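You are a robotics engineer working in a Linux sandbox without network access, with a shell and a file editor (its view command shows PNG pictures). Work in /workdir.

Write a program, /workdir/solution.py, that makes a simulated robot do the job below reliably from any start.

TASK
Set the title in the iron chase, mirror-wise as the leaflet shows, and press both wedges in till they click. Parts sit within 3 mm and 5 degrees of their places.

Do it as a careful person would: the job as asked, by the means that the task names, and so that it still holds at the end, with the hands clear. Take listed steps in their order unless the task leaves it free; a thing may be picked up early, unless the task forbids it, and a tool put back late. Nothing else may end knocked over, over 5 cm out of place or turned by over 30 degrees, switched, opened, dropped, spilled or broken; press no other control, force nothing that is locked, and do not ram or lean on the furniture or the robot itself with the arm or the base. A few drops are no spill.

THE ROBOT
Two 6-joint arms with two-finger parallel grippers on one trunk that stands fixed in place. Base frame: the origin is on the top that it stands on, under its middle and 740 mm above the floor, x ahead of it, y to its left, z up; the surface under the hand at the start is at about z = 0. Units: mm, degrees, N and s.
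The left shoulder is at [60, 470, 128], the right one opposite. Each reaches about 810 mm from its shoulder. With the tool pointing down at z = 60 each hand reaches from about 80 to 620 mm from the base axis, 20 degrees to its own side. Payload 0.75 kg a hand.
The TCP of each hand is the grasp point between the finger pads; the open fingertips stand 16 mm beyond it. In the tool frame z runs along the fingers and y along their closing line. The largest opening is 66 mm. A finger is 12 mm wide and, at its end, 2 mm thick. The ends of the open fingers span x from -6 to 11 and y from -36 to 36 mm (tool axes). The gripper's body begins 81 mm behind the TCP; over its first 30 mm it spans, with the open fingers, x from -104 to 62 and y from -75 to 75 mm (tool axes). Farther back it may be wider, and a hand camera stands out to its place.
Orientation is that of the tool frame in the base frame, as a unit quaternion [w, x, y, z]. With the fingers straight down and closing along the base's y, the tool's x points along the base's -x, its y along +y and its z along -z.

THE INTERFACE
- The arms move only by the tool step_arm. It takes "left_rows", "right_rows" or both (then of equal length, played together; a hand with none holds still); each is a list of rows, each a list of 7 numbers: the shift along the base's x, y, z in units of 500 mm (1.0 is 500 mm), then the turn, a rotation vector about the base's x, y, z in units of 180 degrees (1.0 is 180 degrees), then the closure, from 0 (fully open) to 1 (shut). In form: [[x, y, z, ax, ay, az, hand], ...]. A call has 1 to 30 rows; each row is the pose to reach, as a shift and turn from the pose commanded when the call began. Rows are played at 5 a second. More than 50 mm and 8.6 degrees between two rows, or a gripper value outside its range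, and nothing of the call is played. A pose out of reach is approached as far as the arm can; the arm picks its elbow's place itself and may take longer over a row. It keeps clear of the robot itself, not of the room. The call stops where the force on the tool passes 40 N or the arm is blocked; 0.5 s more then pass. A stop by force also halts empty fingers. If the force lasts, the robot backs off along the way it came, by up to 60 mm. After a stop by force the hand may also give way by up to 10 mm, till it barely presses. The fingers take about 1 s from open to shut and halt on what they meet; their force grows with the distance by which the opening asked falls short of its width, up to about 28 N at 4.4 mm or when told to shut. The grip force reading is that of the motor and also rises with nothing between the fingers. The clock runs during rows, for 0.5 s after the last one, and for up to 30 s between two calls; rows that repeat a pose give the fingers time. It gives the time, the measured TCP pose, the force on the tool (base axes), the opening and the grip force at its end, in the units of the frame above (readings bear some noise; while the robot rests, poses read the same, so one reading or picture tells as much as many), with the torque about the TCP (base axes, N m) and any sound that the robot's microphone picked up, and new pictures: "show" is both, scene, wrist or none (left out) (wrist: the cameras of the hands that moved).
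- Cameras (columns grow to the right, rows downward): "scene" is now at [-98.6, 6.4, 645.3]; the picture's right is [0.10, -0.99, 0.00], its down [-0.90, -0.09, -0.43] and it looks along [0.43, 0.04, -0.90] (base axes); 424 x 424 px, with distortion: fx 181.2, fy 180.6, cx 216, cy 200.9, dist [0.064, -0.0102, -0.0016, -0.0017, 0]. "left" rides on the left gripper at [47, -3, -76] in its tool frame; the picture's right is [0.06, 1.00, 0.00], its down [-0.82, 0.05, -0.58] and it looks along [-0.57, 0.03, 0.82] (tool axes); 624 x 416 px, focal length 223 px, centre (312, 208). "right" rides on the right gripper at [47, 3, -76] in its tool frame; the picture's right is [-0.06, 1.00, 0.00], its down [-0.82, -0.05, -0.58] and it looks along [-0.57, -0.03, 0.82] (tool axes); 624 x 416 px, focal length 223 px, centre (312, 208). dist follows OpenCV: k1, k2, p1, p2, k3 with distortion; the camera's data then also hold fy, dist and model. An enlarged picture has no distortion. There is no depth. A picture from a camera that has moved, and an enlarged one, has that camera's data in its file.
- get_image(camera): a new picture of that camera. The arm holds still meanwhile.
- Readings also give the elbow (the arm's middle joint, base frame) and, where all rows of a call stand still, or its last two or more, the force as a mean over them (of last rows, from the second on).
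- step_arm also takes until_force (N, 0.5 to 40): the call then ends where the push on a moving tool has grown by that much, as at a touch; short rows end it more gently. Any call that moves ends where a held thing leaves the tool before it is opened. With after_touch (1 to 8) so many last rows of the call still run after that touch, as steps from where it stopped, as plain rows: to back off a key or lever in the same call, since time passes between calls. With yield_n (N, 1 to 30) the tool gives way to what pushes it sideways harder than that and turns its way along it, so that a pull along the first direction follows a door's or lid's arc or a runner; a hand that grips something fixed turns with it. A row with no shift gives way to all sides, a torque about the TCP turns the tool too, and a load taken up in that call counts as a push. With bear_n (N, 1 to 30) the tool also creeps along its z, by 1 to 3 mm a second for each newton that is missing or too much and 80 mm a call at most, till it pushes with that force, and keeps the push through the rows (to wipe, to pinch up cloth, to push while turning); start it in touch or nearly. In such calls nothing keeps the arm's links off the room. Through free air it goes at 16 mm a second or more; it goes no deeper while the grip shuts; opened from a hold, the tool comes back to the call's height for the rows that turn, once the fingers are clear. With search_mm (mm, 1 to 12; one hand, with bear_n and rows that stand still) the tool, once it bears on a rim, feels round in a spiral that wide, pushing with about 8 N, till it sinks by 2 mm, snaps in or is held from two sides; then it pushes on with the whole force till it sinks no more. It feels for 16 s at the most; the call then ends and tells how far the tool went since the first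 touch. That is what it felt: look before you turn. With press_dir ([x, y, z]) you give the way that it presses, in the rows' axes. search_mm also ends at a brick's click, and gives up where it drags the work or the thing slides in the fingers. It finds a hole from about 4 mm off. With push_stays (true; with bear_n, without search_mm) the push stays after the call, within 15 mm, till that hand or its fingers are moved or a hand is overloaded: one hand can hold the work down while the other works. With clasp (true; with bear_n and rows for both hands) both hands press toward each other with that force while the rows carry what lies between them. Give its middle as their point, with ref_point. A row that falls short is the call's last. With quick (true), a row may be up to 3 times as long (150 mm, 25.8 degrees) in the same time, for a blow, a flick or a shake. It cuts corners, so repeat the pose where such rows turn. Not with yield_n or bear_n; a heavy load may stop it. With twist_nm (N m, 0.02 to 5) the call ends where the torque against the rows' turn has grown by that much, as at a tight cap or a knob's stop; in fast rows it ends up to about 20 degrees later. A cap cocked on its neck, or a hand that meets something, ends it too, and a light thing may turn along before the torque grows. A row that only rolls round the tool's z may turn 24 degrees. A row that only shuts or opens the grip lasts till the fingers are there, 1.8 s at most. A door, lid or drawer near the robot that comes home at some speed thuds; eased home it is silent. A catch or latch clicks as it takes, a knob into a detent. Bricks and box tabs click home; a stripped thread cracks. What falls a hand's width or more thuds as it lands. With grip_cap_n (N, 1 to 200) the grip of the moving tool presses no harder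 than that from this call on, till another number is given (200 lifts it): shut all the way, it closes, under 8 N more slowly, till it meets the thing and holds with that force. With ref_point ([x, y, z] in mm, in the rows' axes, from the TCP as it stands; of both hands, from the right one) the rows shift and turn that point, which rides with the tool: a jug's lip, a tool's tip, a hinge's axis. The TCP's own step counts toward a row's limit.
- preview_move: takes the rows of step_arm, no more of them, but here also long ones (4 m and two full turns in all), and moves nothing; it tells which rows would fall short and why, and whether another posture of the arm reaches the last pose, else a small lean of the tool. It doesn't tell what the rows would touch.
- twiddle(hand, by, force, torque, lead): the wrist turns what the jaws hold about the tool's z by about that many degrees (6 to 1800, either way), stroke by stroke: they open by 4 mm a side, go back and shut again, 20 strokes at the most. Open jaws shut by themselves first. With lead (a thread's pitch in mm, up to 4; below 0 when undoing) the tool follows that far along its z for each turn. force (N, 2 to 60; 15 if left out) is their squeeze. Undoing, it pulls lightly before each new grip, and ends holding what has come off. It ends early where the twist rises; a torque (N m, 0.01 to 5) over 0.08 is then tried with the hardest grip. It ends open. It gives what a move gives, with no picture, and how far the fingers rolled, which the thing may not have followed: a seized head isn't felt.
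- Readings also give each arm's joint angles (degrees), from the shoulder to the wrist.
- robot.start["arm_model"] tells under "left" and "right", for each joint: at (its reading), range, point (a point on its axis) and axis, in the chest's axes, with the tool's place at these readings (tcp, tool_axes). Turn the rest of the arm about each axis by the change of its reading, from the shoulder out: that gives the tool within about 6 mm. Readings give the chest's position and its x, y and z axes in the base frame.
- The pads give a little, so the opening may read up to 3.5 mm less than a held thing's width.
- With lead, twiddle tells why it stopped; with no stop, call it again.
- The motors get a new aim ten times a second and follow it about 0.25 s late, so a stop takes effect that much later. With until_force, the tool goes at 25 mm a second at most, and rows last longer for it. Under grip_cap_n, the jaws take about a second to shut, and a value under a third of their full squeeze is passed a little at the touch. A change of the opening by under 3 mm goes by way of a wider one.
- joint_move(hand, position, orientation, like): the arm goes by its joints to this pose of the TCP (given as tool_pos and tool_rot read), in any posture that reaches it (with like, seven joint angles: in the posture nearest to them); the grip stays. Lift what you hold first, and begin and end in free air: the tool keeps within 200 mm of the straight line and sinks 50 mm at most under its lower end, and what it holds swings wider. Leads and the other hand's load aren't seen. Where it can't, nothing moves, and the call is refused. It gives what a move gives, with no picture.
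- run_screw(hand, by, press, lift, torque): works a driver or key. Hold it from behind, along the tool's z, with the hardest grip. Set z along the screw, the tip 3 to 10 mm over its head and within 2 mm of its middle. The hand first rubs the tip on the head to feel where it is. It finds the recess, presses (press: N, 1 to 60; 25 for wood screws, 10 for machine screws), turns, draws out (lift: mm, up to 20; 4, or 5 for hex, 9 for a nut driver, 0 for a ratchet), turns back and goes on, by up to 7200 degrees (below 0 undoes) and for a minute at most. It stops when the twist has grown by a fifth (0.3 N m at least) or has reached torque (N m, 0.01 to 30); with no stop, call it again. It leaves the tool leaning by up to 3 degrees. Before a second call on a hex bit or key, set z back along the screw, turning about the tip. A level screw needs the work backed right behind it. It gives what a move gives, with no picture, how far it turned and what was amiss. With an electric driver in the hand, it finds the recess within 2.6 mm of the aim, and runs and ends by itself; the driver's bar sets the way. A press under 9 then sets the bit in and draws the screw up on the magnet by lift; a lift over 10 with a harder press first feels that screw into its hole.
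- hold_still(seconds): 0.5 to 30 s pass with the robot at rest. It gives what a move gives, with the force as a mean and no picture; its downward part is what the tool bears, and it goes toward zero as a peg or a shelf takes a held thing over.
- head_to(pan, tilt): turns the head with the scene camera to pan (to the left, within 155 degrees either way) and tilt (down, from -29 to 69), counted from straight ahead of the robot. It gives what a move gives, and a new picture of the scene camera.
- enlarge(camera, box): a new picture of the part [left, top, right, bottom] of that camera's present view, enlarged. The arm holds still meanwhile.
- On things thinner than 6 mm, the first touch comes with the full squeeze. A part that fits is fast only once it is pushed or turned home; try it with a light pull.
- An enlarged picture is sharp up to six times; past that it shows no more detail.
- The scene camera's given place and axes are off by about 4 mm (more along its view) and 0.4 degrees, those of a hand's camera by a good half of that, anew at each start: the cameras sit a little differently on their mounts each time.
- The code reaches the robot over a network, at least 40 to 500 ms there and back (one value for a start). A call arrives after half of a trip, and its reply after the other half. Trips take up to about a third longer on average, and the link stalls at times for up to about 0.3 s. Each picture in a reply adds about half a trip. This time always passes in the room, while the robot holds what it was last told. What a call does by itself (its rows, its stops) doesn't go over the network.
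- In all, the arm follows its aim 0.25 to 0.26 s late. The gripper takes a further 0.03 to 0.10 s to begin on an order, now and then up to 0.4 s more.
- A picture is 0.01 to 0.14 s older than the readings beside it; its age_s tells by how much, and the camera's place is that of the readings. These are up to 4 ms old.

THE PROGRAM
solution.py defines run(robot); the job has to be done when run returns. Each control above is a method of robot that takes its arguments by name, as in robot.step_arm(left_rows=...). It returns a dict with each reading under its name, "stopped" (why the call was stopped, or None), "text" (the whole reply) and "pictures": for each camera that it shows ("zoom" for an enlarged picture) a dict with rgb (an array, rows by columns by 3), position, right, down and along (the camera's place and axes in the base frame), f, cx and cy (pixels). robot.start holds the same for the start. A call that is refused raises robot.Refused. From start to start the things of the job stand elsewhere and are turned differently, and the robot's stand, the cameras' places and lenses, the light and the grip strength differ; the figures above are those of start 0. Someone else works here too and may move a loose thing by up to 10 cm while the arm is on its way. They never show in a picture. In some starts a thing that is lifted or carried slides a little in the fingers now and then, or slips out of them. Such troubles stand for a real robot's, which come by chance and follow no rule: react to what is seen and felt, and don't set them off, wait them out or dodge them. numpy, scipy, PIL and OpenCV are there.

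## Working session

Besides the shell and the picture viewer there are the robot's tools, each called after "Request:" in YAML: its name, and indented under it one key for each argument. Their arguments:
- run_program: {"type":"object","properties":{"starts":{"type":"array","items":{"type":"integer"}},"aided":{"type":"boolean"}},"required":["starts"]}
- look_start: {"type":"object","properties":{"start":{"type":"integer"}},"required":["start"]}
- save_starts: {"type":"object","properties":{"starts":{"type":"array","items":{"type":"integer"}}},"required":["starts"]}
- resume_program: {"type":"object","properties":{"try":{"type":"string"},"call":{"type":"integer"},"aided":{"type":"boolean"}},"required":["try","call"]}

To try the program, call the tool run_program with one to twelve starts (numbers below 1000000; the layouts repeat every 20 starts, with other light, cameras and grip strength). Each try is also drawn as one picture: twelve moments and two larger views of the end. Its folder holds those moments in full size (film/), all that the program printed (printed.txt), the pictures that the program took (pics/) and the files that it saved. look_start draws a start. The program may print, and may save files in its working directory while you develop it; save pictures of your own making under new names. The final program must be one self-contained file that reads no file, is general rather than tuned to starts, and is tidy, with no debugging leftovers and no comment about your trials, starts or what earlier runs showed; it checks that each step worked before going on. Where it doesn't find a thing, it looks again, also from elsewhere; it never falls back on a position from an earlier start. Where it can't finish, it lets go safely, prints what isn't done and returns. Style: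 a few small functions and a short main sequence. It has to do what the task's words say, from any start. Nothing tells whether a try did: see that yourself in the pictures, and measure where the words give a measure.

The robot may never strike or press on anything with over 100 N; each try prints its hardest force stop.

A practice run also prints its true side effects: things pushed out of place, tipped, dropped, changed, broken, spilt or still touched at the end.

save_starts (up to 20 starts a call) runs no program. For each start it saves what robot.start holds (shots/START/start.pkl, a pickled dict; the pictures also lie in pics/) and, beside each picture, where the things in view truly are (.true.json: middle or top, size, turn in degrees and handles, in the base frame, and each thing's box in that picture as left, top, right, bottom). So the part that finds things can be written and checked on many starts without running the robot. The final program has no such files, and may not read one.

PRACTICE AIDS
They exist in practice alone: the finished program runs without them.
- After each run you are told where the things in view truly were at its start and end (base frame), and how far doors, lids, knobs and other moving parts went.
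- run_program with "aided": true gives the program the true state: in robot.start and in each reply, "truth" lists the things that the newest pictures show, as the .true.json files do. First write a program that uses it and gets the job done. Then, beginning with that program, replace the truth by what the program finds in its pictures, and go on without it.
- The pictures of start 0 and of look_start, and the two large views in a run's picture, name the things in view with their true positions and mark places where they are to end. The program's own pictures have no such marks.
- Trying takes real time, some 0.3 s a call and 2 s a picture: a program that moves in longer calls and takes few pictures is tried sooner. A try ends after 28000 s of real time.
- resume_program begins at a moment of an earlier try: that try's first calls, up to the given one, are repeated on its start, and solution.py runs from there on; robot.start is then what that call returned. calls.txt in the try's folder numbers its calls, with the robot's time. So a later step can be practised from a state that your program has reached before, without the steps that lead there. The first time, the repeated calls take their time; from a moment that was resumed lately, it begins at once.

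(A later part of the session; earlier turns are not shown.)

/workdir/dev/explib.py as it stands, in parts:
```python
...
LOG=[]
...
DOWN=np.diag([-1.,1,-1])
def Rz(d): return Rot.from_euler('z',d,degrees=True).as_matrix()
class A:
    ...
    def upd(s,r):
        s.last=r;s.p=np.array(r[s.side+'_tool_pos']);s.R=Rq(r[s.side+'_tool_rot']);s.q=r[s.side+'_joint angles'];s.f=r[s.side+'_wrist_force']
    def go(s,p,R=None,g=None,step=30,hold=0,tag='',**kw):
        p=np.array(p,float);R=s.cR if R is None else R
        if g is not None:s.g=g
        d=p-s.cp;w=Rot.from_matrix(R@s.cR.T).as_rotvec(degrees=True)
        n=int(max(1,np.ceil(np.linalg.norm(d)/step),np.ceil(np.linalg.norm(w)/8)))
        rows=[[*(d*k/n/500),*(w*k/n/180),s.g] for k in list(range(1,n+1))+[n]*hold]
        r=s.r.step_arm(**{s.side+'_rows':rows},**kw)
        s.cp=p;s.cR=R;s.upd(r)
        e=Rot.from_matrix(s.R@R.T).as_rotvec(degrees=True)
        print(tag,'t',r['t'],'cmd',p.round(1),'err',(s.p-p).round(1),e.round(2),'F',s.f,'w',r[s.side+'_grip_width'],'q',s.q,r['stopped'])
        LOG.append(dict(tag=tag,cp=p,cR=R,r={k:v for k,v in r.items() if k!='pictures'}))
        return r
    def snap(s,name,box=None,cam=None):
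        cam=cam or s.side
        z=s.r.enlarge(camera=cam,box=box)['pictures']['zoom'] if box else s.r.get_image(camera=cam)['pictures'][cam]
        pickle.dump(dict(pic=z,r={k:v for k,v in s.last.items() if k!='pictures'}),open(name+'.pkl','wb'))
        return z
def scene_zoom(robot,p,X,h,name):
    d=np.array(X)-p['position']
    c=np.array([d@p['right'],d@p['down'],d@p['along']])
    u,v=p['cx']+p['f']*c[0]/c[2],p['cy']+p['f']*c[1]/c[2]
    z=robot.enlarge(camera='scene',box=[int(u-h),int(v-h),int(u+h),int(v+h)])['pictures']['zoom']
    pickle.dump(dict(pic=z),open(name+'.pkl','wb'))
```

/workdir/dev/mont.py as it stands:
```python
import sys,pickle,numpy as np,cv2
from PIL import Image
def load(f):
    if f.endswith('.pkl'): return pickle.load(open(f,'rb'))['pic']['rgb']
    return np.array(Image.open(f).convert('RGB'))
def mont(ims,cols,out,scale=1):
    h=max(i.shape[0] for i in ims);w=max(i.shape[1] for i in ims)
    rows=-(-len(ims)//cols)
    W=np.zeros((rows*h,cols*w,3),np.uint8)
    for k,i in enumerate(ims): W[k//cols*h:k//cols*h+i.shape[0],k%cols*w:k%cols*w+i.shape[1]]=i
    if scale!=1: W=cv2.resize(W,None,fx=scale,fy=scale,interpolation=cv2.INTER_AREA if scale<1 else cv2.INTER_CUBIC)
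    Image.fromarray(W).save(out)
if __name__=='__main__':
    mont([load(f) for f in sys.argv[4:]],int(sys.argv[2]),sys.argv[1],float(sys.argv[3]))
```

```bash
cd /workdir; cat > dev/m1.py <<'E'
import sys; sys.path.insert(0,'dev')
from mont import *
from scipy.optimize import least_squares
from scipy.spatial.transform import Rotation as Rot
from scipy.ndimage import map_coordinates, gaussian_filter
import matplotlib; matplotlib.use('Agg')
E
python3 dev/m1.py; python3 -c "import cv2,scipy,numpy;print(cv2.__version__,scipy.__version__,numpy.__version__)"; pip list 2>/dev/null | head -40; free -g
```

```text
4.12.0 1.16.1 2.3.5
               total        used        free      shared  buff/cache   available
Mem:               3           0           3           0           0           3
Swap:              0           0           0Traceback (most recent call last):
  File "/workdir/dev/m1.py", line 6, in <module>
    import matplotlib; matplotlib.use('Agg')
    ^^^^^^^^^^^^^^^^^
ModuleNotFoundError: No module named 'matplotlib'
```

```bash
cd /workdir; which gcc g++ cc; cat > dev/m1.py <<'E'
import sys; sys.path.insert(0,'dev')
from mont import *
from scipy.optimize import least_squares
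from scipy.spatial.transform import Rotation as Rot
from scipy.ndimage import map_coordinates, gaussian_filter
def proj(p,R,t,X):
    c=X@R.T+t
    return np.stack([p['cx']+p['f']*c[...,0]/c[...,2],p['cy']+p['f']*c[...,1]/c[...,2]],-1)
def refine(p,R,t,segs,rng):
    im=p['rgb'].astype(float)
    for r in rng:
        X=np.concatenate([a+(b-a)*np.linspace(.05,.95,40)[:,None] for a,b in segs]);T=np.concatenate([np.tile((b-a)/np.linalg.norm(b-a),(40,1)) for a,b in segs])
        u=proj(p,R,t,X);tt=proj(p,R,t,X+T*.1)-u;tt/=np.linalg.norm(tt,axis=1)[:,None];n=tt[:,::-1]*[1,-1]
        s=np.arange(-r,r+.01,.25)
        P=u[:,None]+n[:,None]*s[None,:,None]
        g=0
        for c in range(3):
            v=sum(map_coordinates(im[...,c],[P[...,1]-.5+k*tt[:,1:2],P[...,0]-.5+k*tt[:,0:1]],order=1) for k in(-2,-1,0,1,2))
            g=g+gaussian_filter(v,(0,2),order=(0,1))**2
        q=u+n*s[g.argmax(1)][:,None]
        f=lambda x:((proj(p,Rot.from_rotvec(x[:3]).as_matrix()@R,t+x[3:],X)-q)*n).sum(1)
        o=least_squares(f,np.zeros(6),loss='cauchy',f_scale=.4);x=o.x
        R=Rot.from_rotvec(x[:3]).as_matrix()@R;t=t+x[3:]
    print('res',np.median(abs(o.fun)))
    return R,t
def rect(p,R,t,z,s=7):
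    xs=np.arange(-92*s,92*s)/s+.5/s;ys=-np.arange(-59*s,59*s)/s-.5/s
    X=np.stack([*np.meshgrid(xs,ys),np.full((len(ys),len(xs)),z)],-1)
    u=(proj(p,R,t,X)-.5).astype(np.float32)
    return cv2.remap(p['rgb'],u[...,0],u[...,1],cv2.INTER_CUBIC),xs,ys
if __name__=='__main__':
    obj=np.array([[88,-55,18],[-88,-55,18],[-88,55,18],[88,55,18]],float)
    p=pickle.load(open('runs/004_start7/s_chase.pkl','rb'))['pic']
    Rc=np.array([p['right'],p['down'],p['along']]);Rw=Rot.from_euler('z',-93,degrees=True).as_matrix()
    R=Rc@Rw;t=Rc@(np.array([288,99,0])-p['position'])
    segs=[(obj[i],obj[(i+1)%4]) for i in range(4)]
    print(proj(p,R,t,obj))
    p=pickle.load(open('runs/004_start7/h0.pkl','rb'))['pic']
    K=np.array([[p['f'],0,p['cx']],[0,p['f'],p['cy']],[0,0,1]])
    ok,rv,t=cv2.solvePnP(obj,np.array([[135,25],[391,61],[357,190],[168,170.]]),K,None,flags=cv2.SOLVEPNP_IPPE)
    R=Rot.from_rotvec(rv[:,0]).as_matrix();t=t[:,0]
    R,t=refine(p,R,t,segs,[4,3,2])
    im,xs,ys=rect(p,R,t,18)
    for x in range(-90,91,10): cv2.line(im,(int((x+92)*7),0),(int((x+92)*7),im.shape[0]),(0,255,255) if x else (255,255,0),1)
    for y in range(-50,51,10): cv2.line(im,(0,int((59-y)*7)),(im.shape[1],int((59-y)*7)),(0,255,255) if y else (255,255,0),1)
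    Image.fromarray(im).save('pics/m.png'); print(-R.T@t)
E
python3 dev/m1.py
```

```text
[[366.34600985 342.0018369 ]
 [ 14.11171652 269.45265561]
 [ 78.92524645  92.41701148]
 [404.78615531 153.93798011]]
res 0.787120492564195
[  34.74336528   82.63478183 -153.25775162]which: no gcc in (/usr/local/sbin:/usr/local/bin:/usr/sbin:/usr/bin:/sbin:/bin)
which: no g++ in (/usr/local/sbin:/usr/local/bin:/usr/sbin:/usr/bin:/sbin:/bin)
which: no cc in (/usr/local/sbin:/usr/local/bin:/usr/sbin:/usr/bin:/sbin:/bin)
```

View /workdir/pics/m.png

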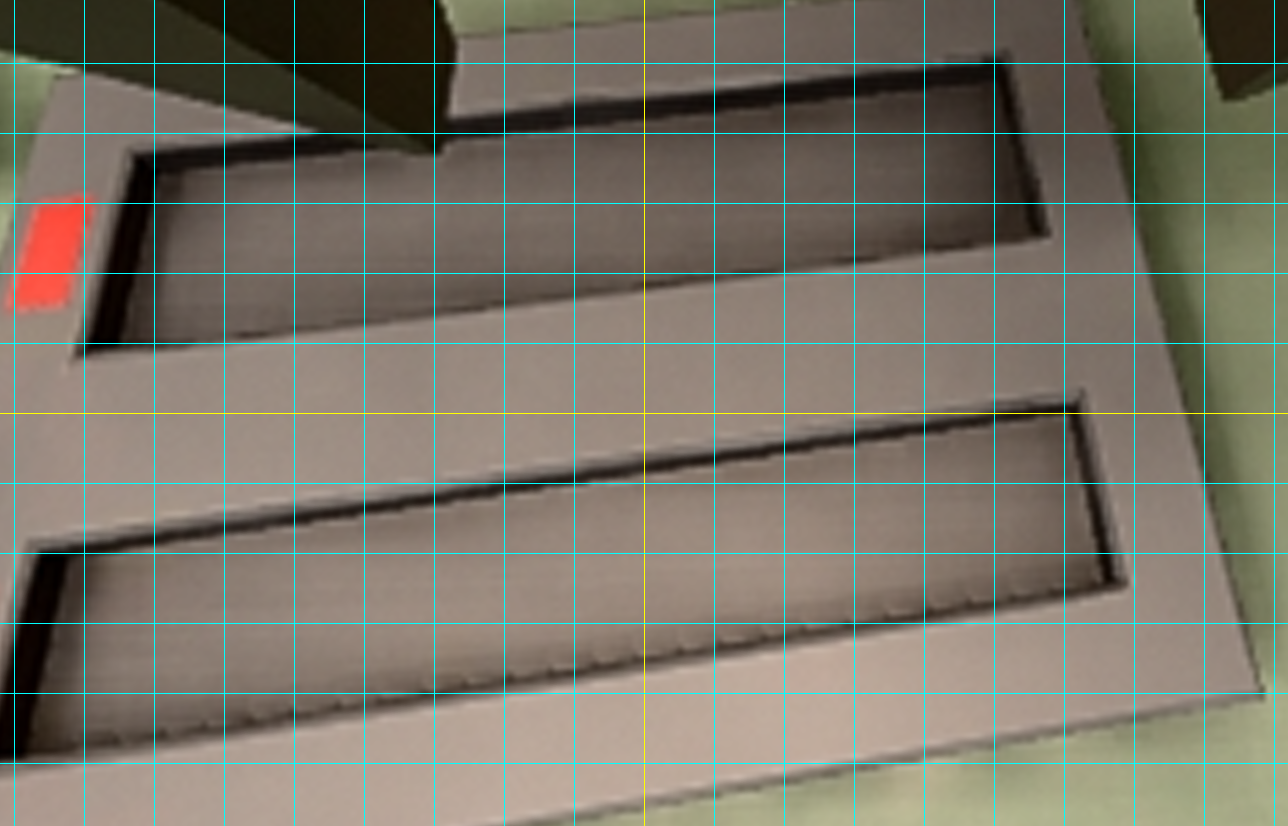

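```bash
cd /workdir; sed -i 's/SOLVEPNP_IPPE/SOLVEPNP_SQPNP/' dev/m1.py; python3 dev/m1.py
```

```text
[[366.34600985 342.0018369 ]
 [ 14.11171652 269.45265561]
 [ 78.92524645  92.41701148]
 [404.78615531 153.93798011]]
res 0.20759049644035932
[-22.72828268 -53.92104791 210.99299755]
```

View /workdir/pics/m.png

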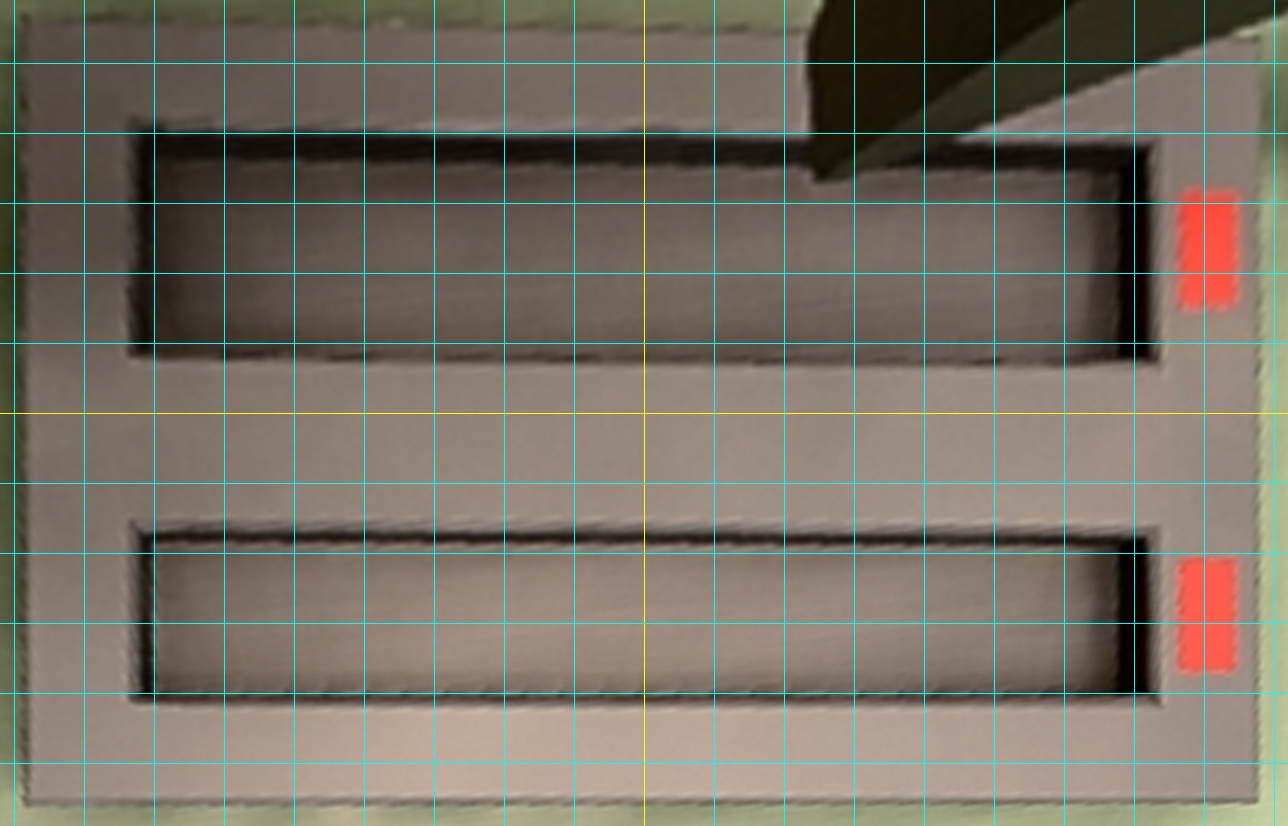

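```bash
cd /workdir; sed -i "s/^        print(tag,'t'.*/        if tag: print(tag,'t',r['t'],'cmd',p.round(1),'err',(s.p-p).round(1),e.round(1),'F',s.f,'w',r[s.side+'_grip_width'],r['stopped'])/" dev/explib.py; cat dev/explib.py > solution.py; cat >> solution.py <<'E'
def run(robot):
    a=A(robot,'left')
    sc=robot.head_to(pan=10,tilt=55)['pictures']['scene']
    for i,X in enumerate([(330,-30,12),(321,-125,12),(176,180,12),(161,-35,12),(322,324,12),(313,392,12),(239,277,10),(307,247,10)]):
        scene_zoom(robot,sc,X,18,f's{i}')
    def tiles(n):
        a.snap(n)
        for k,(u,v) in enumerate([(112,0),(312,0),(112,100),(312,100)]): a.snap(f'{n}_{k}',[u,v,u+200,v+133])
    a.go((290,130,130),DOWN)
    a.go((290,100,80))
    a.go((330,125,115),DOWN); tiles('a')
    a.go((295,85,130),Rz(-90)@DOWN); tiles('b')
    a.go((265,125,115),Rz(-170)@DOWN); tiles('c')
    a.go((295,125,130),Rz(-40)@DOWN); a.snap('e')
    a.go((295,165,130),Rz(90)@DOWN); tiles('d')
    for n,X,yaw in [('U',(322,324),169),('L',(313,392),-62),('S',(239,277),119),('O',(307,247),-21),('B',(176,180),-27),('A',(330,-30),-24),('R',(161,-35),-6)]:
        yaw=(yaw+90)%180-90
        a.go((*X,75),Rz(yaw)@DOWN); a.snap(n); a.snap(n+'z',[237,50,387,150])
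    a.go((250,100,150),DOWN,g=0.5,hold=4); a.snap('f5',[162,80,462,280]);a.snap('f5a')
    a.go((250,100,150),DOWN,g=1,hold=4); a.snap('f10',[162,80,462,280])
    a.go((250,100,150),DOWN,g=0,hold=5); a.snap('f0',[162,80,462,280])
    pickle.dump(LOG,open('log.pkl','wb'))
E
```

```text
(no output)
```

Request:
run_program:
  starts: [7]

```text
start 7: the program ran to its end; ended at 47 s after 65 calls; force stops 0; side effects: none; picture: runs/005_start7/film.png
truly, at the start (base frame, mm): iron chase middle [288.0, 99.0, 9.0], turned -93.0 degrees; letter m type middle [321.0, -125.0, 12.0], turned -18.0 degrees; letter u type middle [322.0, 324.0, 12.0], turned 169.0 degrees; letter b type middle [176.0, 180.0, 12.0], turned -27.0 degrees; letter l type middle [313.0, 392.0, 12.0], turned -62.0 degrees; letter a type middle [330.0, -30.0, 12.0], turned -24.0 degrees; rosette type middle [161.0, -35.0, 12.0], turned -6.0 degrees; wooden spacer middle [239.0, 277.0, 10.0], turned 119.0 degrees; wooden spacer middle [58.0, -89.0, 10.0], turned -59.0 degrees; red wedge middle [389.0, 98.0, 11.0], turned -121.0 degrees; orange wedge middle [307.0, 247.0, 11.0], turned -21.0 degrees; tool leaflet middle [482.0, -470.0, 147.0], turned -90.0 degrees; iron tool stand middle [310.0, -470.0, 17.0], turned -90.0 degrees; white handle middle [335.0, -290.0, 45.0], turned -90.0 degrees; star head middle [343.0, -670.0, 34.0], turned -90.0 degrees; ferrule middle [225.0, -470.0, 7.0], turned -90.0 degrees
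truly, at the end (base frame, mm): iron chase middle [288.0, 99.0, 9.0], turned -93.0 degrees; letter m type middle [321.0, -125.0, 12.0], turned -18.0 degrees; letter u type middle [322.0, 324.0, 12.0], turned 169.0 degrees; letter b type middle [176.0, 180.0, 12.0], turned -27.0 degrees; letter l type middle [313.0, 392.0, 12.0], turned -62.0 degrees; letter a type middle [330.0, -30.0, 12.0], turned -24.0 degrees; rosette type middle [161.0, -35.0, 12.0], turned -6.0 degrees; wooden spacer middle [239.0, 277.0, 10.0], turned 119.0 degrees; wooden spacer middle [58.0, -89.0, 10.0], turned -59.0 degrees; red wedge middle [389.0, 98.0, 11.0], turned -121.0 degrees; orange wedge middle [307.0, 247.0, 11.0], turned -21.0 degrees; tool leaflet middle [482.0, -470.0, 147.0], turned -90.0 degrees; iron tool stand middle [310.0, -470.0, 17.0], turned -90.0 degrees; title leaflet middle [482.0, 100.0, 147.0], turned -90.0 degrees; white handle middle [335.0, -290.0, 45.0], turned -90.0 degrees; star head middle [343.0, -670.0, 34.0], turned -90.0 degrees
```

```bash
cd /workdir; R=runs/005_start7; python3 dev/mont.py pics/m.png 3 0.7 $R/{U,L,S,O,B,A,R}z.pkl $R/f5.pkl $R/f10.pkl;  python3 dev/mont.py pics/m2.png 2 1 $R/a_0.pkl $R/b_2.pkl $R/d_0.pkl $R/c_1.pkl; python3 - <<'E'
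import sys; sys.path.insert(0,'dev')
from mont import *
mont([load(f'runs/005_start7/s{i}.pkl')[130:294,130:294] for i in range(8)],8,'pics/m3.png')
E
```

```text
(no output)
```

View /workdir/pics/m.png

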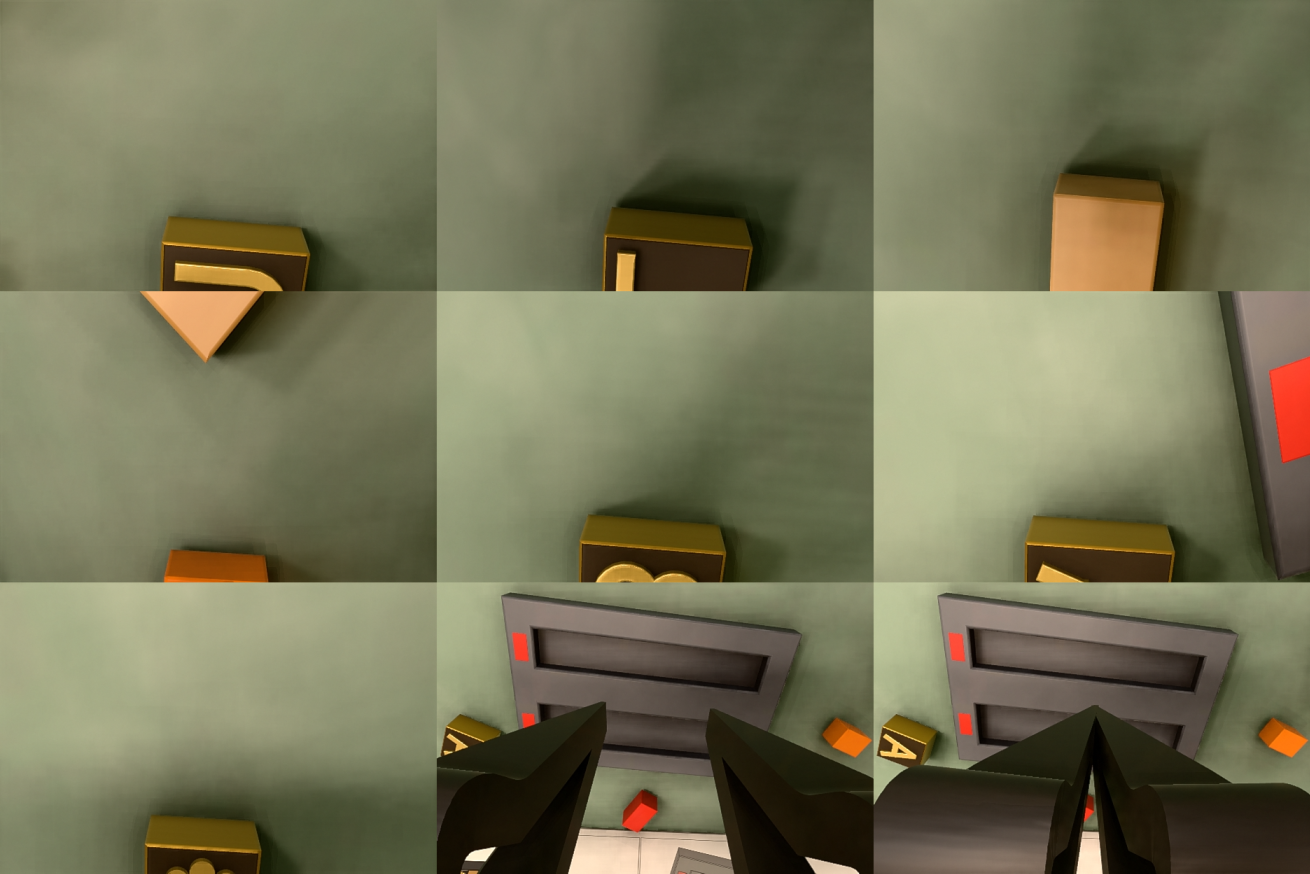

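View /workdir/pics/m2.png

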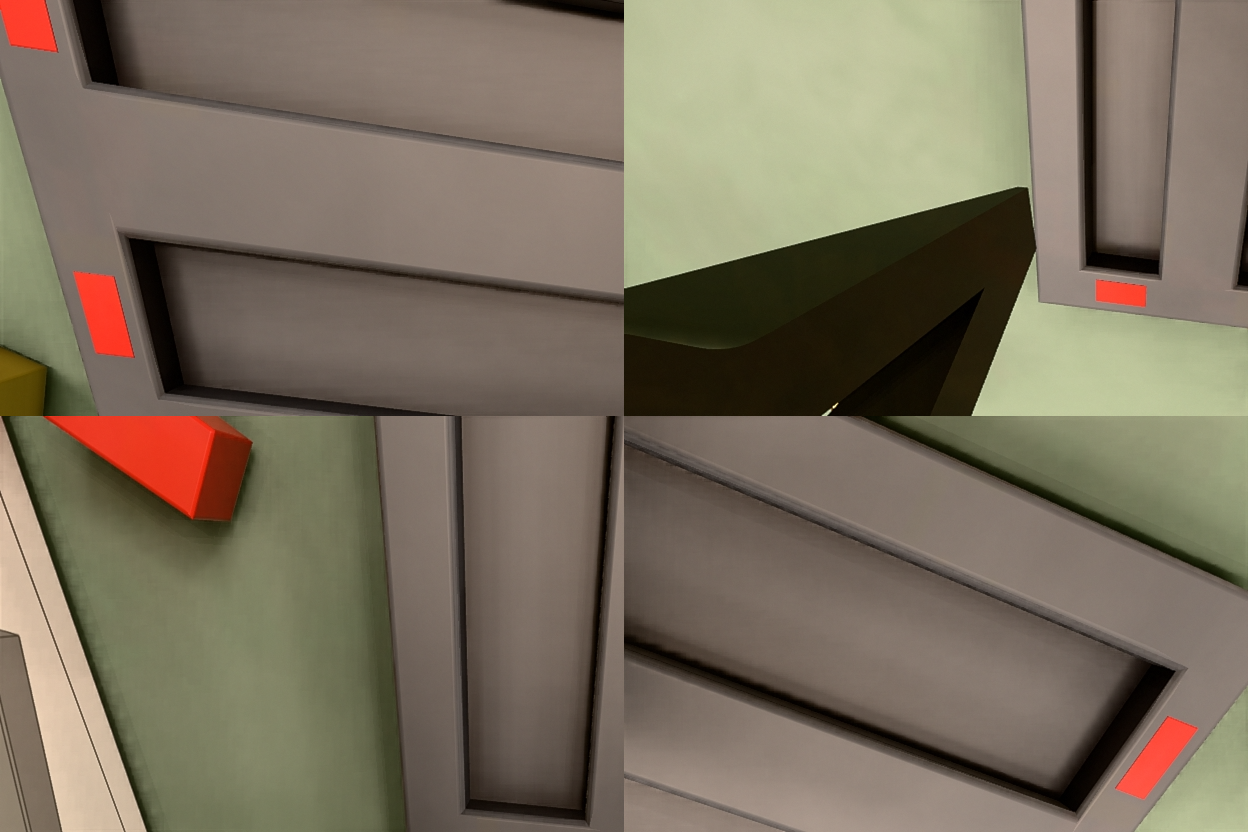

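View /workdir/pics/m3.png

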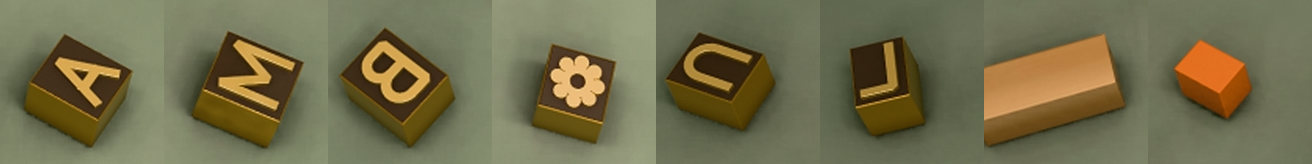

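```bash
cd /workdir; cat > dev/m2.py <<'E'
import sys; sys.path.insert(0,'dev')
from m1 import *
def camR(p): 
    u,_,v=np.linalg.svd(np.array([p['right'],p['down'],p['along']])); return u@v
def meas(p,X,T,R,t,r,chan):
    im=p['rgb'].astype(float)
    im=[np.log(im[...,1]+10)-np.log(im[...,0]+10)] if chan=='chroma' else [np.log(im.sum(2)+30)]
    u=proj(p,R,t,X);tt=proj(p,R,t,X+T*.1)-u;tt/=np.linalg.norm(tt,axis=1)[:,None];n=tt[:,::-1]*[1,-1]
    s=np.arange(-r,r+.01,.2)
    P=u[:,None]+n[:,None]*s[None,:,None]
    v=sum(map_coordinates(im[0],[P[...,1]-.5+k*tt[:,1:2],P[...,0]-.5+k*tt[:,0:1]],order=1,mode='nearest') for k in range(-3,4))/7
    g=abs(gaussian_filter(v,(0,4),order=(0,1)))*5
    lum=map_coordinates(p['rgb'][...,1].astype(float),[P[...,1],P[...,0]],order=1,mode='constant')
    ok=(g.max(1)>.02)&(lum.min(1)>(45 if chan=='chroma' else 0.5))
    return u+n*s[g.argmax(1)][:,None],n,ok
def rectseg(x0,x1,y0,y1,z):
    o=np.array([[x0,y0,z],[x1,y0,z],[x1,y1,z],[x0,y1,z]],float);return [(o[i],o[(i+1)%4]) for i in range(4)]
def samp(segs,N):
    return np.concatenate([a+(b-a)*np.linspace(.15,.85,N)[:,None] for a,b in segs]),np.concatenate([np.tile((b-a)/np.linalg.norm(b-a),(N,1)) for a,b in segs])
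out={}
for name in 'abcd':
    P=[pickle.load(open(f'runs/005_start7/{name}{k}.pkl','rb'))['pic'] for k in ['','_0','_1','_2','_3']]
    Rc=camR(P[0]);Rw=Rot.from_euler('z',-93,degrees=True).as_matrix()
    R=Rc@Rw;t=Rc@(np.array([288,99,0])-P[0]['position']);R0,t0=R,t
    X,T=samp(rectseg(-88,88,-55,55,17.6),40)
    for r,pp in [(16,P[:1]),(10,P[:1]),(6,P[:1]),(3,P[:1]),(6,P[1:]),(4,P[1:])]:
        M=[(p,*meas(p,X,T,R,t,r,'chroma')) for p in pp]
        f=lambda x:np.concatenate([((proj(p,Rot.from_rotvec(x[:3]).as_matrix()@R,t+x[3:],X)-q)*n).sum(1)[ok] for p,q,n,ok in M])
        o=least_squares(f,np.zeros(6),loss='cauchy',f_scale=r/6);x=o.x
        R=Rot.from_rotvec(x[:3]).as_matrix()@R;t=t+x[3:]
    C=-R.T@t
    print(name,len(o.fun),np.median(abs(o.fun)),'cam',C.round(1),'true-read',(Rw@(C+R0.T@t0)).round(1),(Rw@Rot.from_matrix(R.T@R0).as_rotvec(degrees=True)).round(2))
    acc=0;w=0
    for p in P[1:]:
        im,xs,ys=rect(p,R,t,18,10);m=cv2.erode((im.sum(2)>0).astype(np.uint8),np.ones((9,9)))[...,None]
        im=im.astype(float); acc=np.where(m>0,im,acc)
    out[name]=(acc,C)
pickle.dump((out,xs,ys),open('dev/rect.pkl','wb'))
mont([out[n][0].astype(np.uint8) for n in 'abcd'],2,'pics/m.png',.36)
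E
python3 dev/m2.py
```

```text
a 112 0.18494698466244025 cam [-39.4 -27.8 179.1] true-read [-17.8  17.2   1.6] [-5.53 -4.2  -1.42]
b 99 0.15086786591733892 cam [-41.3   2.  207. ] true-read [-1.6  3.1  5.9] [-1.26  0.73  0.47]
c 109 0.010725324721516716 cam [-42.6  30.7 186.3] true-read [5.3 3.5 4.9] [-0.77  1.53  0.46]
d 91 0.17329268508349727 cam [-13.8  10.9 202.5] true-read [ 2.4 -2.4  6.5] [-0.57  1.1   0.52]
```

View /workdir/pics/m.png

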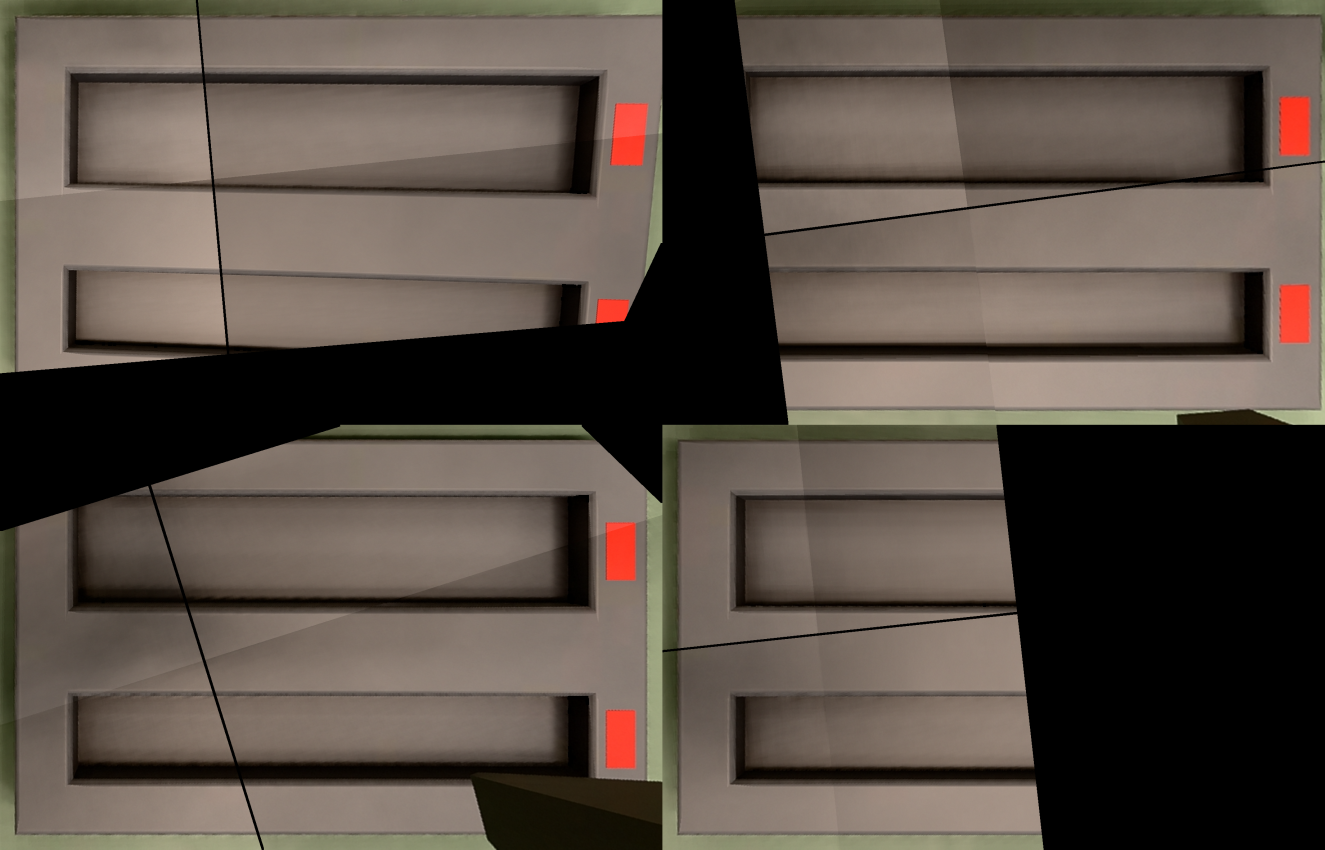

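```bash
cd /workdir; cat > dev/m3.py <<'E'
import pickle,numpy as np
from scipy.ndimage import gaussian_filter1d as G
from scipy.signal import find_peaks
out,xs,ys=pickle.load(open('dev/rect.pkl','rb'))
def pk(v,c):
    g=G(np.log(v+8),1.2,order=1)*10
    i,_=find_peaks(abs(g),height=.09,prominence=.06)
    return ' '.join(f'{c[k]:.1f}({g[k]:+.1f})' for k in i)
for n,(x0,x1) in [('b',(25,45)),('c',(-10,25)),('d',(-30,-10))]:
    im,C=out[n];print(n,C.round(1))
    print(' y:',pk(np.median(im[::-1,(xs>x0)&(xs<x1),1],1),ys[::-1]))
    if n!='d': print(' ymark:',pk(np.median(im[::-1,(xs>78)&(xs<83),1],1),ys[::-1]))
    for y0,y1 in [(20,30),(-30,-22)]:
        print(' x:',pk(np.median(im[(ys>y0)&(ys<y1),:,1],0),xs))
E
python3 dev/m3.py
```

```text
b [-41.3   2.  207. ]
 y: -55.0(-1.0) -54.5(+0.4) -41.5(-0.6) -39.6(-2.0) -38.5(-0.5) -37.8(-1.1) -37.3(+2.0) -36.3(+1.7) -35.3(+0.2) -33.8(+0.1) -16.7(-1.0) -16.2(+0.4) -15.6(+0.6) 6.5(-1.0) 7.0(-0.5) 8.2(-3.7) 8.8(+1.9) 9.6(+1.2) 12.2(+0.1) 36.2(-0.1) 37.2(+0.1) 37.7(-2.3) 38.2(+0.6) 39.2(+1.4) 40.8(+0.5) 41.5(-0.3) 53.7(-0.5) 54.8(+0.2) 56.8(+0.1) 58.2(+0.2)
 ymark: -58.2(+3.7) -54.9(-1.3) -54.4(+0.6) -36.1(-0.9) -20.2(+0.9) 12.2(-8.8) 12.9(+8.5) 16.1(-0.7) 18.6(+0.1) 19.1(-0.1) 32.1(+0.7) 53.9(-0.4) 54.9(+1.0)
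 x: -67.5(+6.1) -65.7(+0.2) -64.2(+0.1) -10.4(-0.7) 65.8(-0.3) 67.3(-0.3) 68.3(-0.4) 69.6(-2.7) 70.2(+0.6) 71.6(+0.3) 72.3(+0.3) 73.2(+0.3) 74.1(-0.6) 74.6(+2.9) 76.8(+0.6) 77.5(-0.2) 79.5(-0.9) 80.2(-0.3) 87.5(+0.6) 90.3(-0.2) 91.0(+0.5)
 x: -61.1(+7.8) 66.6(-0.3) 68.0(-0.3) 68.5(-0.4) 69.0(+0.2) 69.8(-3.6) 70.3(+0.5) 71.0(-0.3) 71.5(+0.3) 72.0(+0.3) 73.0(+0.3) 73.6(+0.2) 74.1(-0.6) 74.6(+3.1) 76.8(+0.7) 77.5(-0.3) 79.5(-1.0) 80.2(-0.1) 87.6(+0.8) 90.3(-0.3) 91.0(+0.8)
c [-42.6  30.7 186.3]
 y: -54.8(-0.7) -54.1(+0.4) -41.3(-0.7) -39.2(-2.6) -38.8(+0.6) -37.0(-0.3) -36.3(-0.5) -35.8(+1.9) -34.8(+1.6) -31.6(+0.1) -16.4(-1.1) -16.0(+0.3) -15.5(+0.5) 6.7(-0.8) 8.3(-1.2) 9.6(-2.6) 10.6(+2.0) 13.6(+0.2) 35.7(-0.1) 37.7(-0.1) 39.0(-1.9) 39.4(+1.2) 41.0(+0.4) 41.5(-0.2) 53.6(-0.5) 55.0(-3.4) 56.1(+1.6) 57.8(+0.2)
 ymark: -56.9(-0.1) -50.3(-0.1) -49.2(+1.3) -40.1(-0.3) -39.6(+3.0) -39.0(-0.2) -36.2(-0.9) -20.2(+1.3) 15.9(-1.0) 30.2(+0.8) 31.8(+1.5) 48.1(-8.7)
 x: -91.0(-0.2) -90.5(-0.3) -89.4(-0.1) -88.2(-0.4) -87.9(+0.4) -87.2(+0.6) -86.7(+0.5) -73.9(+0.2) -73.0(-0.5) -72.8(+0.1) -71.7(-1.2) -70.7(-0.7) -70.2(+1.3) -68.5(+0.3) -67.0(+0.2) -46.5(-0.2) -44.9(+0.1) 62.2(-0.4) 62.8(-0.4) 63.6(-0.5) 64.5(-0.6) 65.8(-2.4) 66.2(+0.6) 67.3(+0.3) 67.6(+0.3) 68.5(+0.3) 68.8(+0.2) 69.3(+0.2) 70.2(+0.2) 70.5(+0.2) 71.0(-0.6) 71.5(+3.0) 72.1(+0.8) 73.6(+0.6) 74.2(-0.3) 76.2(-1.7) 76.6(+0.5) 77.0(-0.4) 84.3(+1.0) 87.1(-0.2) 87.8(+1.0)
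 x: -91.9(-0.2) -91.2(-0.3) -89.5(-0.1) -88.2(-0.3) -87.4(+0.9) -86.8(+0.4) -86.0(-0.1) -74.0(+0.4) -73.5(-0.5) -71.8(-1.3) -70.9(-0.5) -70.4(+2.5) -68.9(+0.1) -66.2(+0.1) 62.6(-0.3) 63.4(-0.3) 64.5(-0.4) 66.0(-3.2) 66.5(+0.5) 66.8(-0.2) 67.8(+0.4) 68.2(-0.2) 68.5(+0.3) 69.3(+0.3) 70.5(+0.3) 71.0(-0.9) 71.5(+3.3) 72.1(+0.8) 73.6(+0.7) 74.2(-0.3) 76.2(-1.3) 76.6(+0.2) 77.0(-0.2) 84.3(+1.0) 87.1(-0.3) 87.8(+1.0)
d [-13.8  10.9 202.5]
 y: -54.9(-1.0) -53.9(+0.5) -41.3(-0.8) -39.3(-2.4) -39.0(+0.4) -38.3(-0.4) -37.5(-0.6) -37.0(+1.4) -36.5(+1.7) -36.1(+1.8) -16.4(-1.1) -16.1(+0.5) -15.0(+0.5) 6.8(-0.8) 8.6(-4.2) 9.3(+2.0) 9.9(+1.6) 12.4(+0.1) 36.7(-0.1) 37.7(+0.2) 38.2(-2.7) 38.6(+0.7) 39.5(+1.2) 40.9(+0.5) 41.6(-0.3) 53.7(-0.6) 54.5(-0.8) 54.9(+0.9) 58.2(+0.1) 58.8(+0.1)
 x: -90.7(-0.1) -88.4(-0.3) -87.9(+0.4) -87.2(+0.4) -74.0(+0.3) -73.2(-0.5) -71.5(-1.6) -70.2(-0.3) -69.5(-0.4) -69.0(+2.7) -67.7(+0.1) -65.7(+0.1) -63.8(+0.1) -51.2(-0.3) 4.5(-8.7)
 x: -91.5(-0.1) -88.5(-0.2) -87.8(-0.5) -87.2(+0.5) -86.0(-0.1) -74.0(+0.4) -73.5(-0.5) -71.5(-2.0) -70.2(-0.3) -69.5(-0.5) -69.0(+2.4) -68.2(+0.3) -67.2(+0.2) -64.7(+0.1) 10.2(-8.9)
```

```bash
cd /workdir
cat > dev/kin.py <<'E'
import numpy as np,pickle
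from scipy.spatial.transform import Rotation as Rot
def Rq(q): return Rot.from_quat([q[1],q[2],q[3],q[0]]).as_matrix()
J=[0,1,3,4,5,6]
class Kin:
    def __init__(s,start,side):
        m=start['arm_model'][side];c=np.array(start['chest position'])
        s.at=np.array(m['at'])[J];s.pt=np.array(m['point'])[J]+c;s.ax=np.array(m['axis'])[J];s.ax/=np.linalg.norm(s.ax,axis=1)[:,None]
        s.T0=np.eye(4);s.T0[:3,:3]=Rot.from_matrix(np.array(m['tool_axes']).T).as_matrix();s.T0[:3,3]=m['tcp']+c
    def fk(s,q,jac=False):
        R=np.eye(3);t=np.zeros(3);A=[];P=[]
        for Rj,p,a in zip(Rot.from_rotvec(s.ax*np.radians(q-s.at)[:,None]).as_matrix(),s.pt,s.ax):
            A.append(R@a);P.append(R@p+t);t=t+R@(p-Rj@p);R=R@Rj
        T=np.eye(4);T[:3,:3]=R@s.T0[:3,:3];T[:3,3]=R@s.T0[:3,3]+t
        if jac: A=np.array(A);return T,np.vstack([np.cross(A,T[:3,3]-np.array(P)).T,A.T])
        return T
    def ik(s,p,R,q):
        q=np.array(q,float)
        for _ in range(8):
            T,Jm=s.fk(q,True);e=np.r_[p-T[:3,3],Rot.from_matrix(R@T[:3,:3].T).as_rotvec()]
            q=q+np.degrees(np.linalg.solve(Jm,e))
        return q
if __name__=='__main__':
    np.set_printoptions(precision=2,suppress=True,linewidth=200)
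    k=Kin(pickle.load(open('shots/7/start.pkl','rb')),'left')
    L=pickle.load(open('runs/004_start7/log.pkl','rb'));last=None
    for i,l in enumerate(L[:58]):
        r=l['r'];q=np.array(r['left_joint angles'])[J]
        qm=k.ik(np.array(r['left_tool_pos']),Rq(r['left_tool_rot']),q);qc=k.ik(l['cp'],l['cR'],q)
        if i<9 or i%2: print(l['tag'],'dq',qm-(qm if last is None else last),'e',qc-qm, 'ik-read %.2f'%abs(qm-q).max())
        last=qm
E
python3 dev/kin.py
```

```text
over dq [0. 0. 0. 0. 0. 0.] e [-0.2   0.07 -0.77  0.8  -0.45 -0.07] ik-read 0.05
still dq [-0.05  0.14 -0.18  0.07 -0.06 -0.07] e [-0.15 -0.07 -0.59  0.73 -0.39  0.  ] ik-read 0.08
low dq [ 2.1   7.14 -0.93 -0.04 -6.09  2.41] e [-0.04  0.32 -0.8   0.78 -0.69 -0.21] ik-read 0.06
turn dq [  0.05   0.28  -0.08   1.06  -0.96 -90.07] e [-0.07  0.05 -0.74 -0.35  0.29 -0.1 ] ik-read 0.07
turn dq [ -0.29   0.33  -0.5    0.22   1.16 -79.97] e [ 0.22 -0.29 -0.21 -0.6  -0.93 -0.12] ik-read 0.05
turn dq [-0.08  0.13  0.28 -0.23 -1.39 78.96] e [ 0.29 -0.41 -0.52 -0.35  0.53  0.91] ik-read 0.06
turn dq [ 0.3  -0.01  0.14 -0.94  0.42 90.68] e [-0.02 -0.41 -0.64  0.66  0.08  0.19] ik-read 0.09
turn dq [ 0.07  0.24 -0.99  0.07  1.48 90.09] e [-0.08 -0.67  0.37  0.57 -1.47  0.12] ik-read 0.04
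low dq [-0.03  1.41  1.14 -0.03 -3.13  0.25] e [-0.05 -0.58  1.02  0.6  -1.63 -0.13] ik-read 0.07
ax0 dq [-0.01 -0.01  0.03 -0.   -0.03 -0.01] e [-0.15 -0.48  0.84  0.6  -1.55 -0.23] ik-read 0.04
ax0 dq [ 0.03  0.21 -0.06 -0.04  0.21  0.04] e [-0.39 -0.51  0.57  0.63 -1.61 -0.49] ik-read 0.15
ax0 dq [-0.1   0.02  0.07 -0.   -0.09 -0.1 ] e [-0.5  -0.39  0.17  0.61 -1.44 -0.59] ik-read 0.13
ax0 dq [-0.12  0.22 -0.25 -0.    0.03 -0.11] e [-0.58 -0.63  0.26  0.68 -1.53 -0.7 ] ik-read 0.11
ax0 dq [-0.01  0.   -0.02 -0.    0.02 -0.01] e [-0.4  -0.78  0.62  0.68 -1.75 -0.51] ik-read 0.13
ax0 dq [-0.01  0.01 -0.01 -0.    0.01 -0.01] e [-0.12 -0.91  0.84  0.59 -1.7  -0.2 ] ik-read 0.08
ax0 dq [ 0.01 -0.02  0.1  -0.   -0.08  0.01] e [ 0.09 -1.08  1.03  0.59 -1.71  0.01] ik-read 0.13
ax0 dq [ 0.14 -0.02  0.14 -0.12 -0.09  0.19] e [ 0.19 -1.32  1.07  0.65 -1.77  0.08] ik-read 0.04
ax0 dq [ 0.22 -0.07  0.26  0.04 -0.08  0.21] e [ 0.14 -1.42  0.96  0.62 -1.66  0.05] ik-read 0.05
ax0 dq [ 0.18 -0.01  0.2   0.01 -0.19  0.17] e [ 0.13 -1.62  1.09  0.61 -1.6   0.04] ik-read 0.04
ax0 dq [-0.04 -0.03  0.03  0.12 -0.03 -0.01] e [ 0.06 -1.66  0.93  0.54 -1.63 -0.17] ik-read 0.10
ax0 dq [-0.   -0.01 -0.01  0.    0.02 -0.  ] e [-0.18 -1.47  0.64  0.54 -1.53 -0.4 ] ik-read 0.11
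ax1 dq [-0.01  0.   -0.02 -0.    0.02 -0.01] e [-0.34 -1.5   0.73  0.54 -1.59 -0.57] ik-read 0.09
ax1 dq [-0.01 -0.01  0.02 -0.   -0.01 -0.17] e [-0.47 -1.77  1.18  0.55 -1.77 -0.54] ik-read 0.10
ax1 dq [-0.05 -0.02  0.03 -0.   -0.01 -0.05] e [-0.47 -1.96  1.27  0.56 -1.67 -0.54] ik-read 0.08
ax1 dq [-0.07 -0.13  0.3  -0.   -0.17  0.1 ] e [-0.47 -1.92  1.03  0.53 -1.57 -0.54] ik-read 0.04
ax1 dq [-0.04 -0.01  0.02 -0.   -0.01 -0.04] e [-0.39 -1.64  0.59  0.54 -1.42 -0.46] ik-read 0.09
ax1 dq [ 0.02 -0.04  0.04  0.   -0.    0.02] e [-0.29 -1.34  0.15  0.63 -1.41 -0.4 ] ik-read 0.14
ax1 dq [-0.03  0.   -0.18  0.09  0.04 -0.07] e [-0.12 -1.09  0.17  0.54 -1.54 -0.19] ik-read 0.07
ax1 dq [-0.03 -0.04 -0.24  0.04 -0.08 -0.05] e [ 0.05 -0.75  0.08  0.53 -1.32 -0.  ] ik-read 0.17
ax1 dq [ 0.04  0.03 -0.27 -0.03  0.12  0.05] e [ 0.15 -0.52 -0.04  0.55 -1.33  0.09] ik-read 0.10
ax1 dq [ 0.13  0.12 -0.08  0.   -0.05  0.13] e [ 0.21 -0.44 -0.16  0.55 -1.28 -0.02] ik-read 0.12
ax1 dq [ 0.01  0.01 -0.02  0.    0.01  0.01] e [ 0.17 -0.54  0.13  0.55 -1.47 -0.06] ik-read 0.16
ax1 dq [ 0.01  0.02 -0.02  0.   -0.01  0.01] e [ 0.02 -0.86  0.64  0.54 -1.67 -0.21] ik-read 0.17
ax2 dq [ 0.   -0.02  0.04  0.   -0.01  0.  ] e [-0.06 -1.06  0.75  0.54 -1.58 -0.28] ik-read 0.17
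```

```bash
cd /workdir; cat dev/explib.py > solution.py; sed -n '/^J=/,/^if __name/p' dev/kin.py | sed '$d' >> solution.py; cat >> solution.py <<'E'
def quat(R): q=Rot.from_matrix(R).as_quat(); return [q[3],q[0],q[1],q[2]]
def run(robot):
    rng=np.random.default_rng(1)
    ch=[t for t in robot.start['truth'] if t['name']=='iron chase'][0];c=np.array(ch['centre'])
    arms={s:A(robot,s) for s in('left','right')}
    for s,sg in(('left',1),('right',-1)):
        r=robot.joint_move(hand=s,position=[250,sg*330,230],orientation=quat(DOWN));a=arms[s];a.upd(r);a.cp=np.array([250,sg*330,230.]);a.cR=DOWN
        print(s,(a.p-a.cp).round(1),r['t'],r['stopped'])
    for s,sg in(('left',1),('right',-1)):
        a=arms[s];k=Kin(robot.start,s);n=0
        for yaw in(0,-sg*60,-sg*120,-sg*180+sg*10,-sg*90,0,sg*70):
            R=Rz(yaw)@DOWN
            for z in (150,100):
                p=np.r_[c[:2],z]-R[:,0]*(10 if z>120 else 30);p[0]=min(p[0],330)
                a.go(p,R);a.snap(f'{s}{n}');n+=1
        a.go([c[0]-20,c[1]+sg*40,130],DOWN)
        q0=k.ik(a.cp,a.cR,np.array(a.q)[J]);q=q0
        for i in range(24):
            q=q0+rng.uniform(-2.5,2.5,6)
            T=k.fk(q);a.go(T[:3,3],T[:3,:3],hold=[0,2][i%2])
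        a.go([250,sg*330,230],DOWN)
    pickle.dump(LOG,open('log.pkl','wb'))
E
sed -i "s/LOG.append(dict(tag=tag,/LOG.append(dict(tag=tag,side=s.side,/" solution.py dev/explib.py
```

```text
(no output)
```

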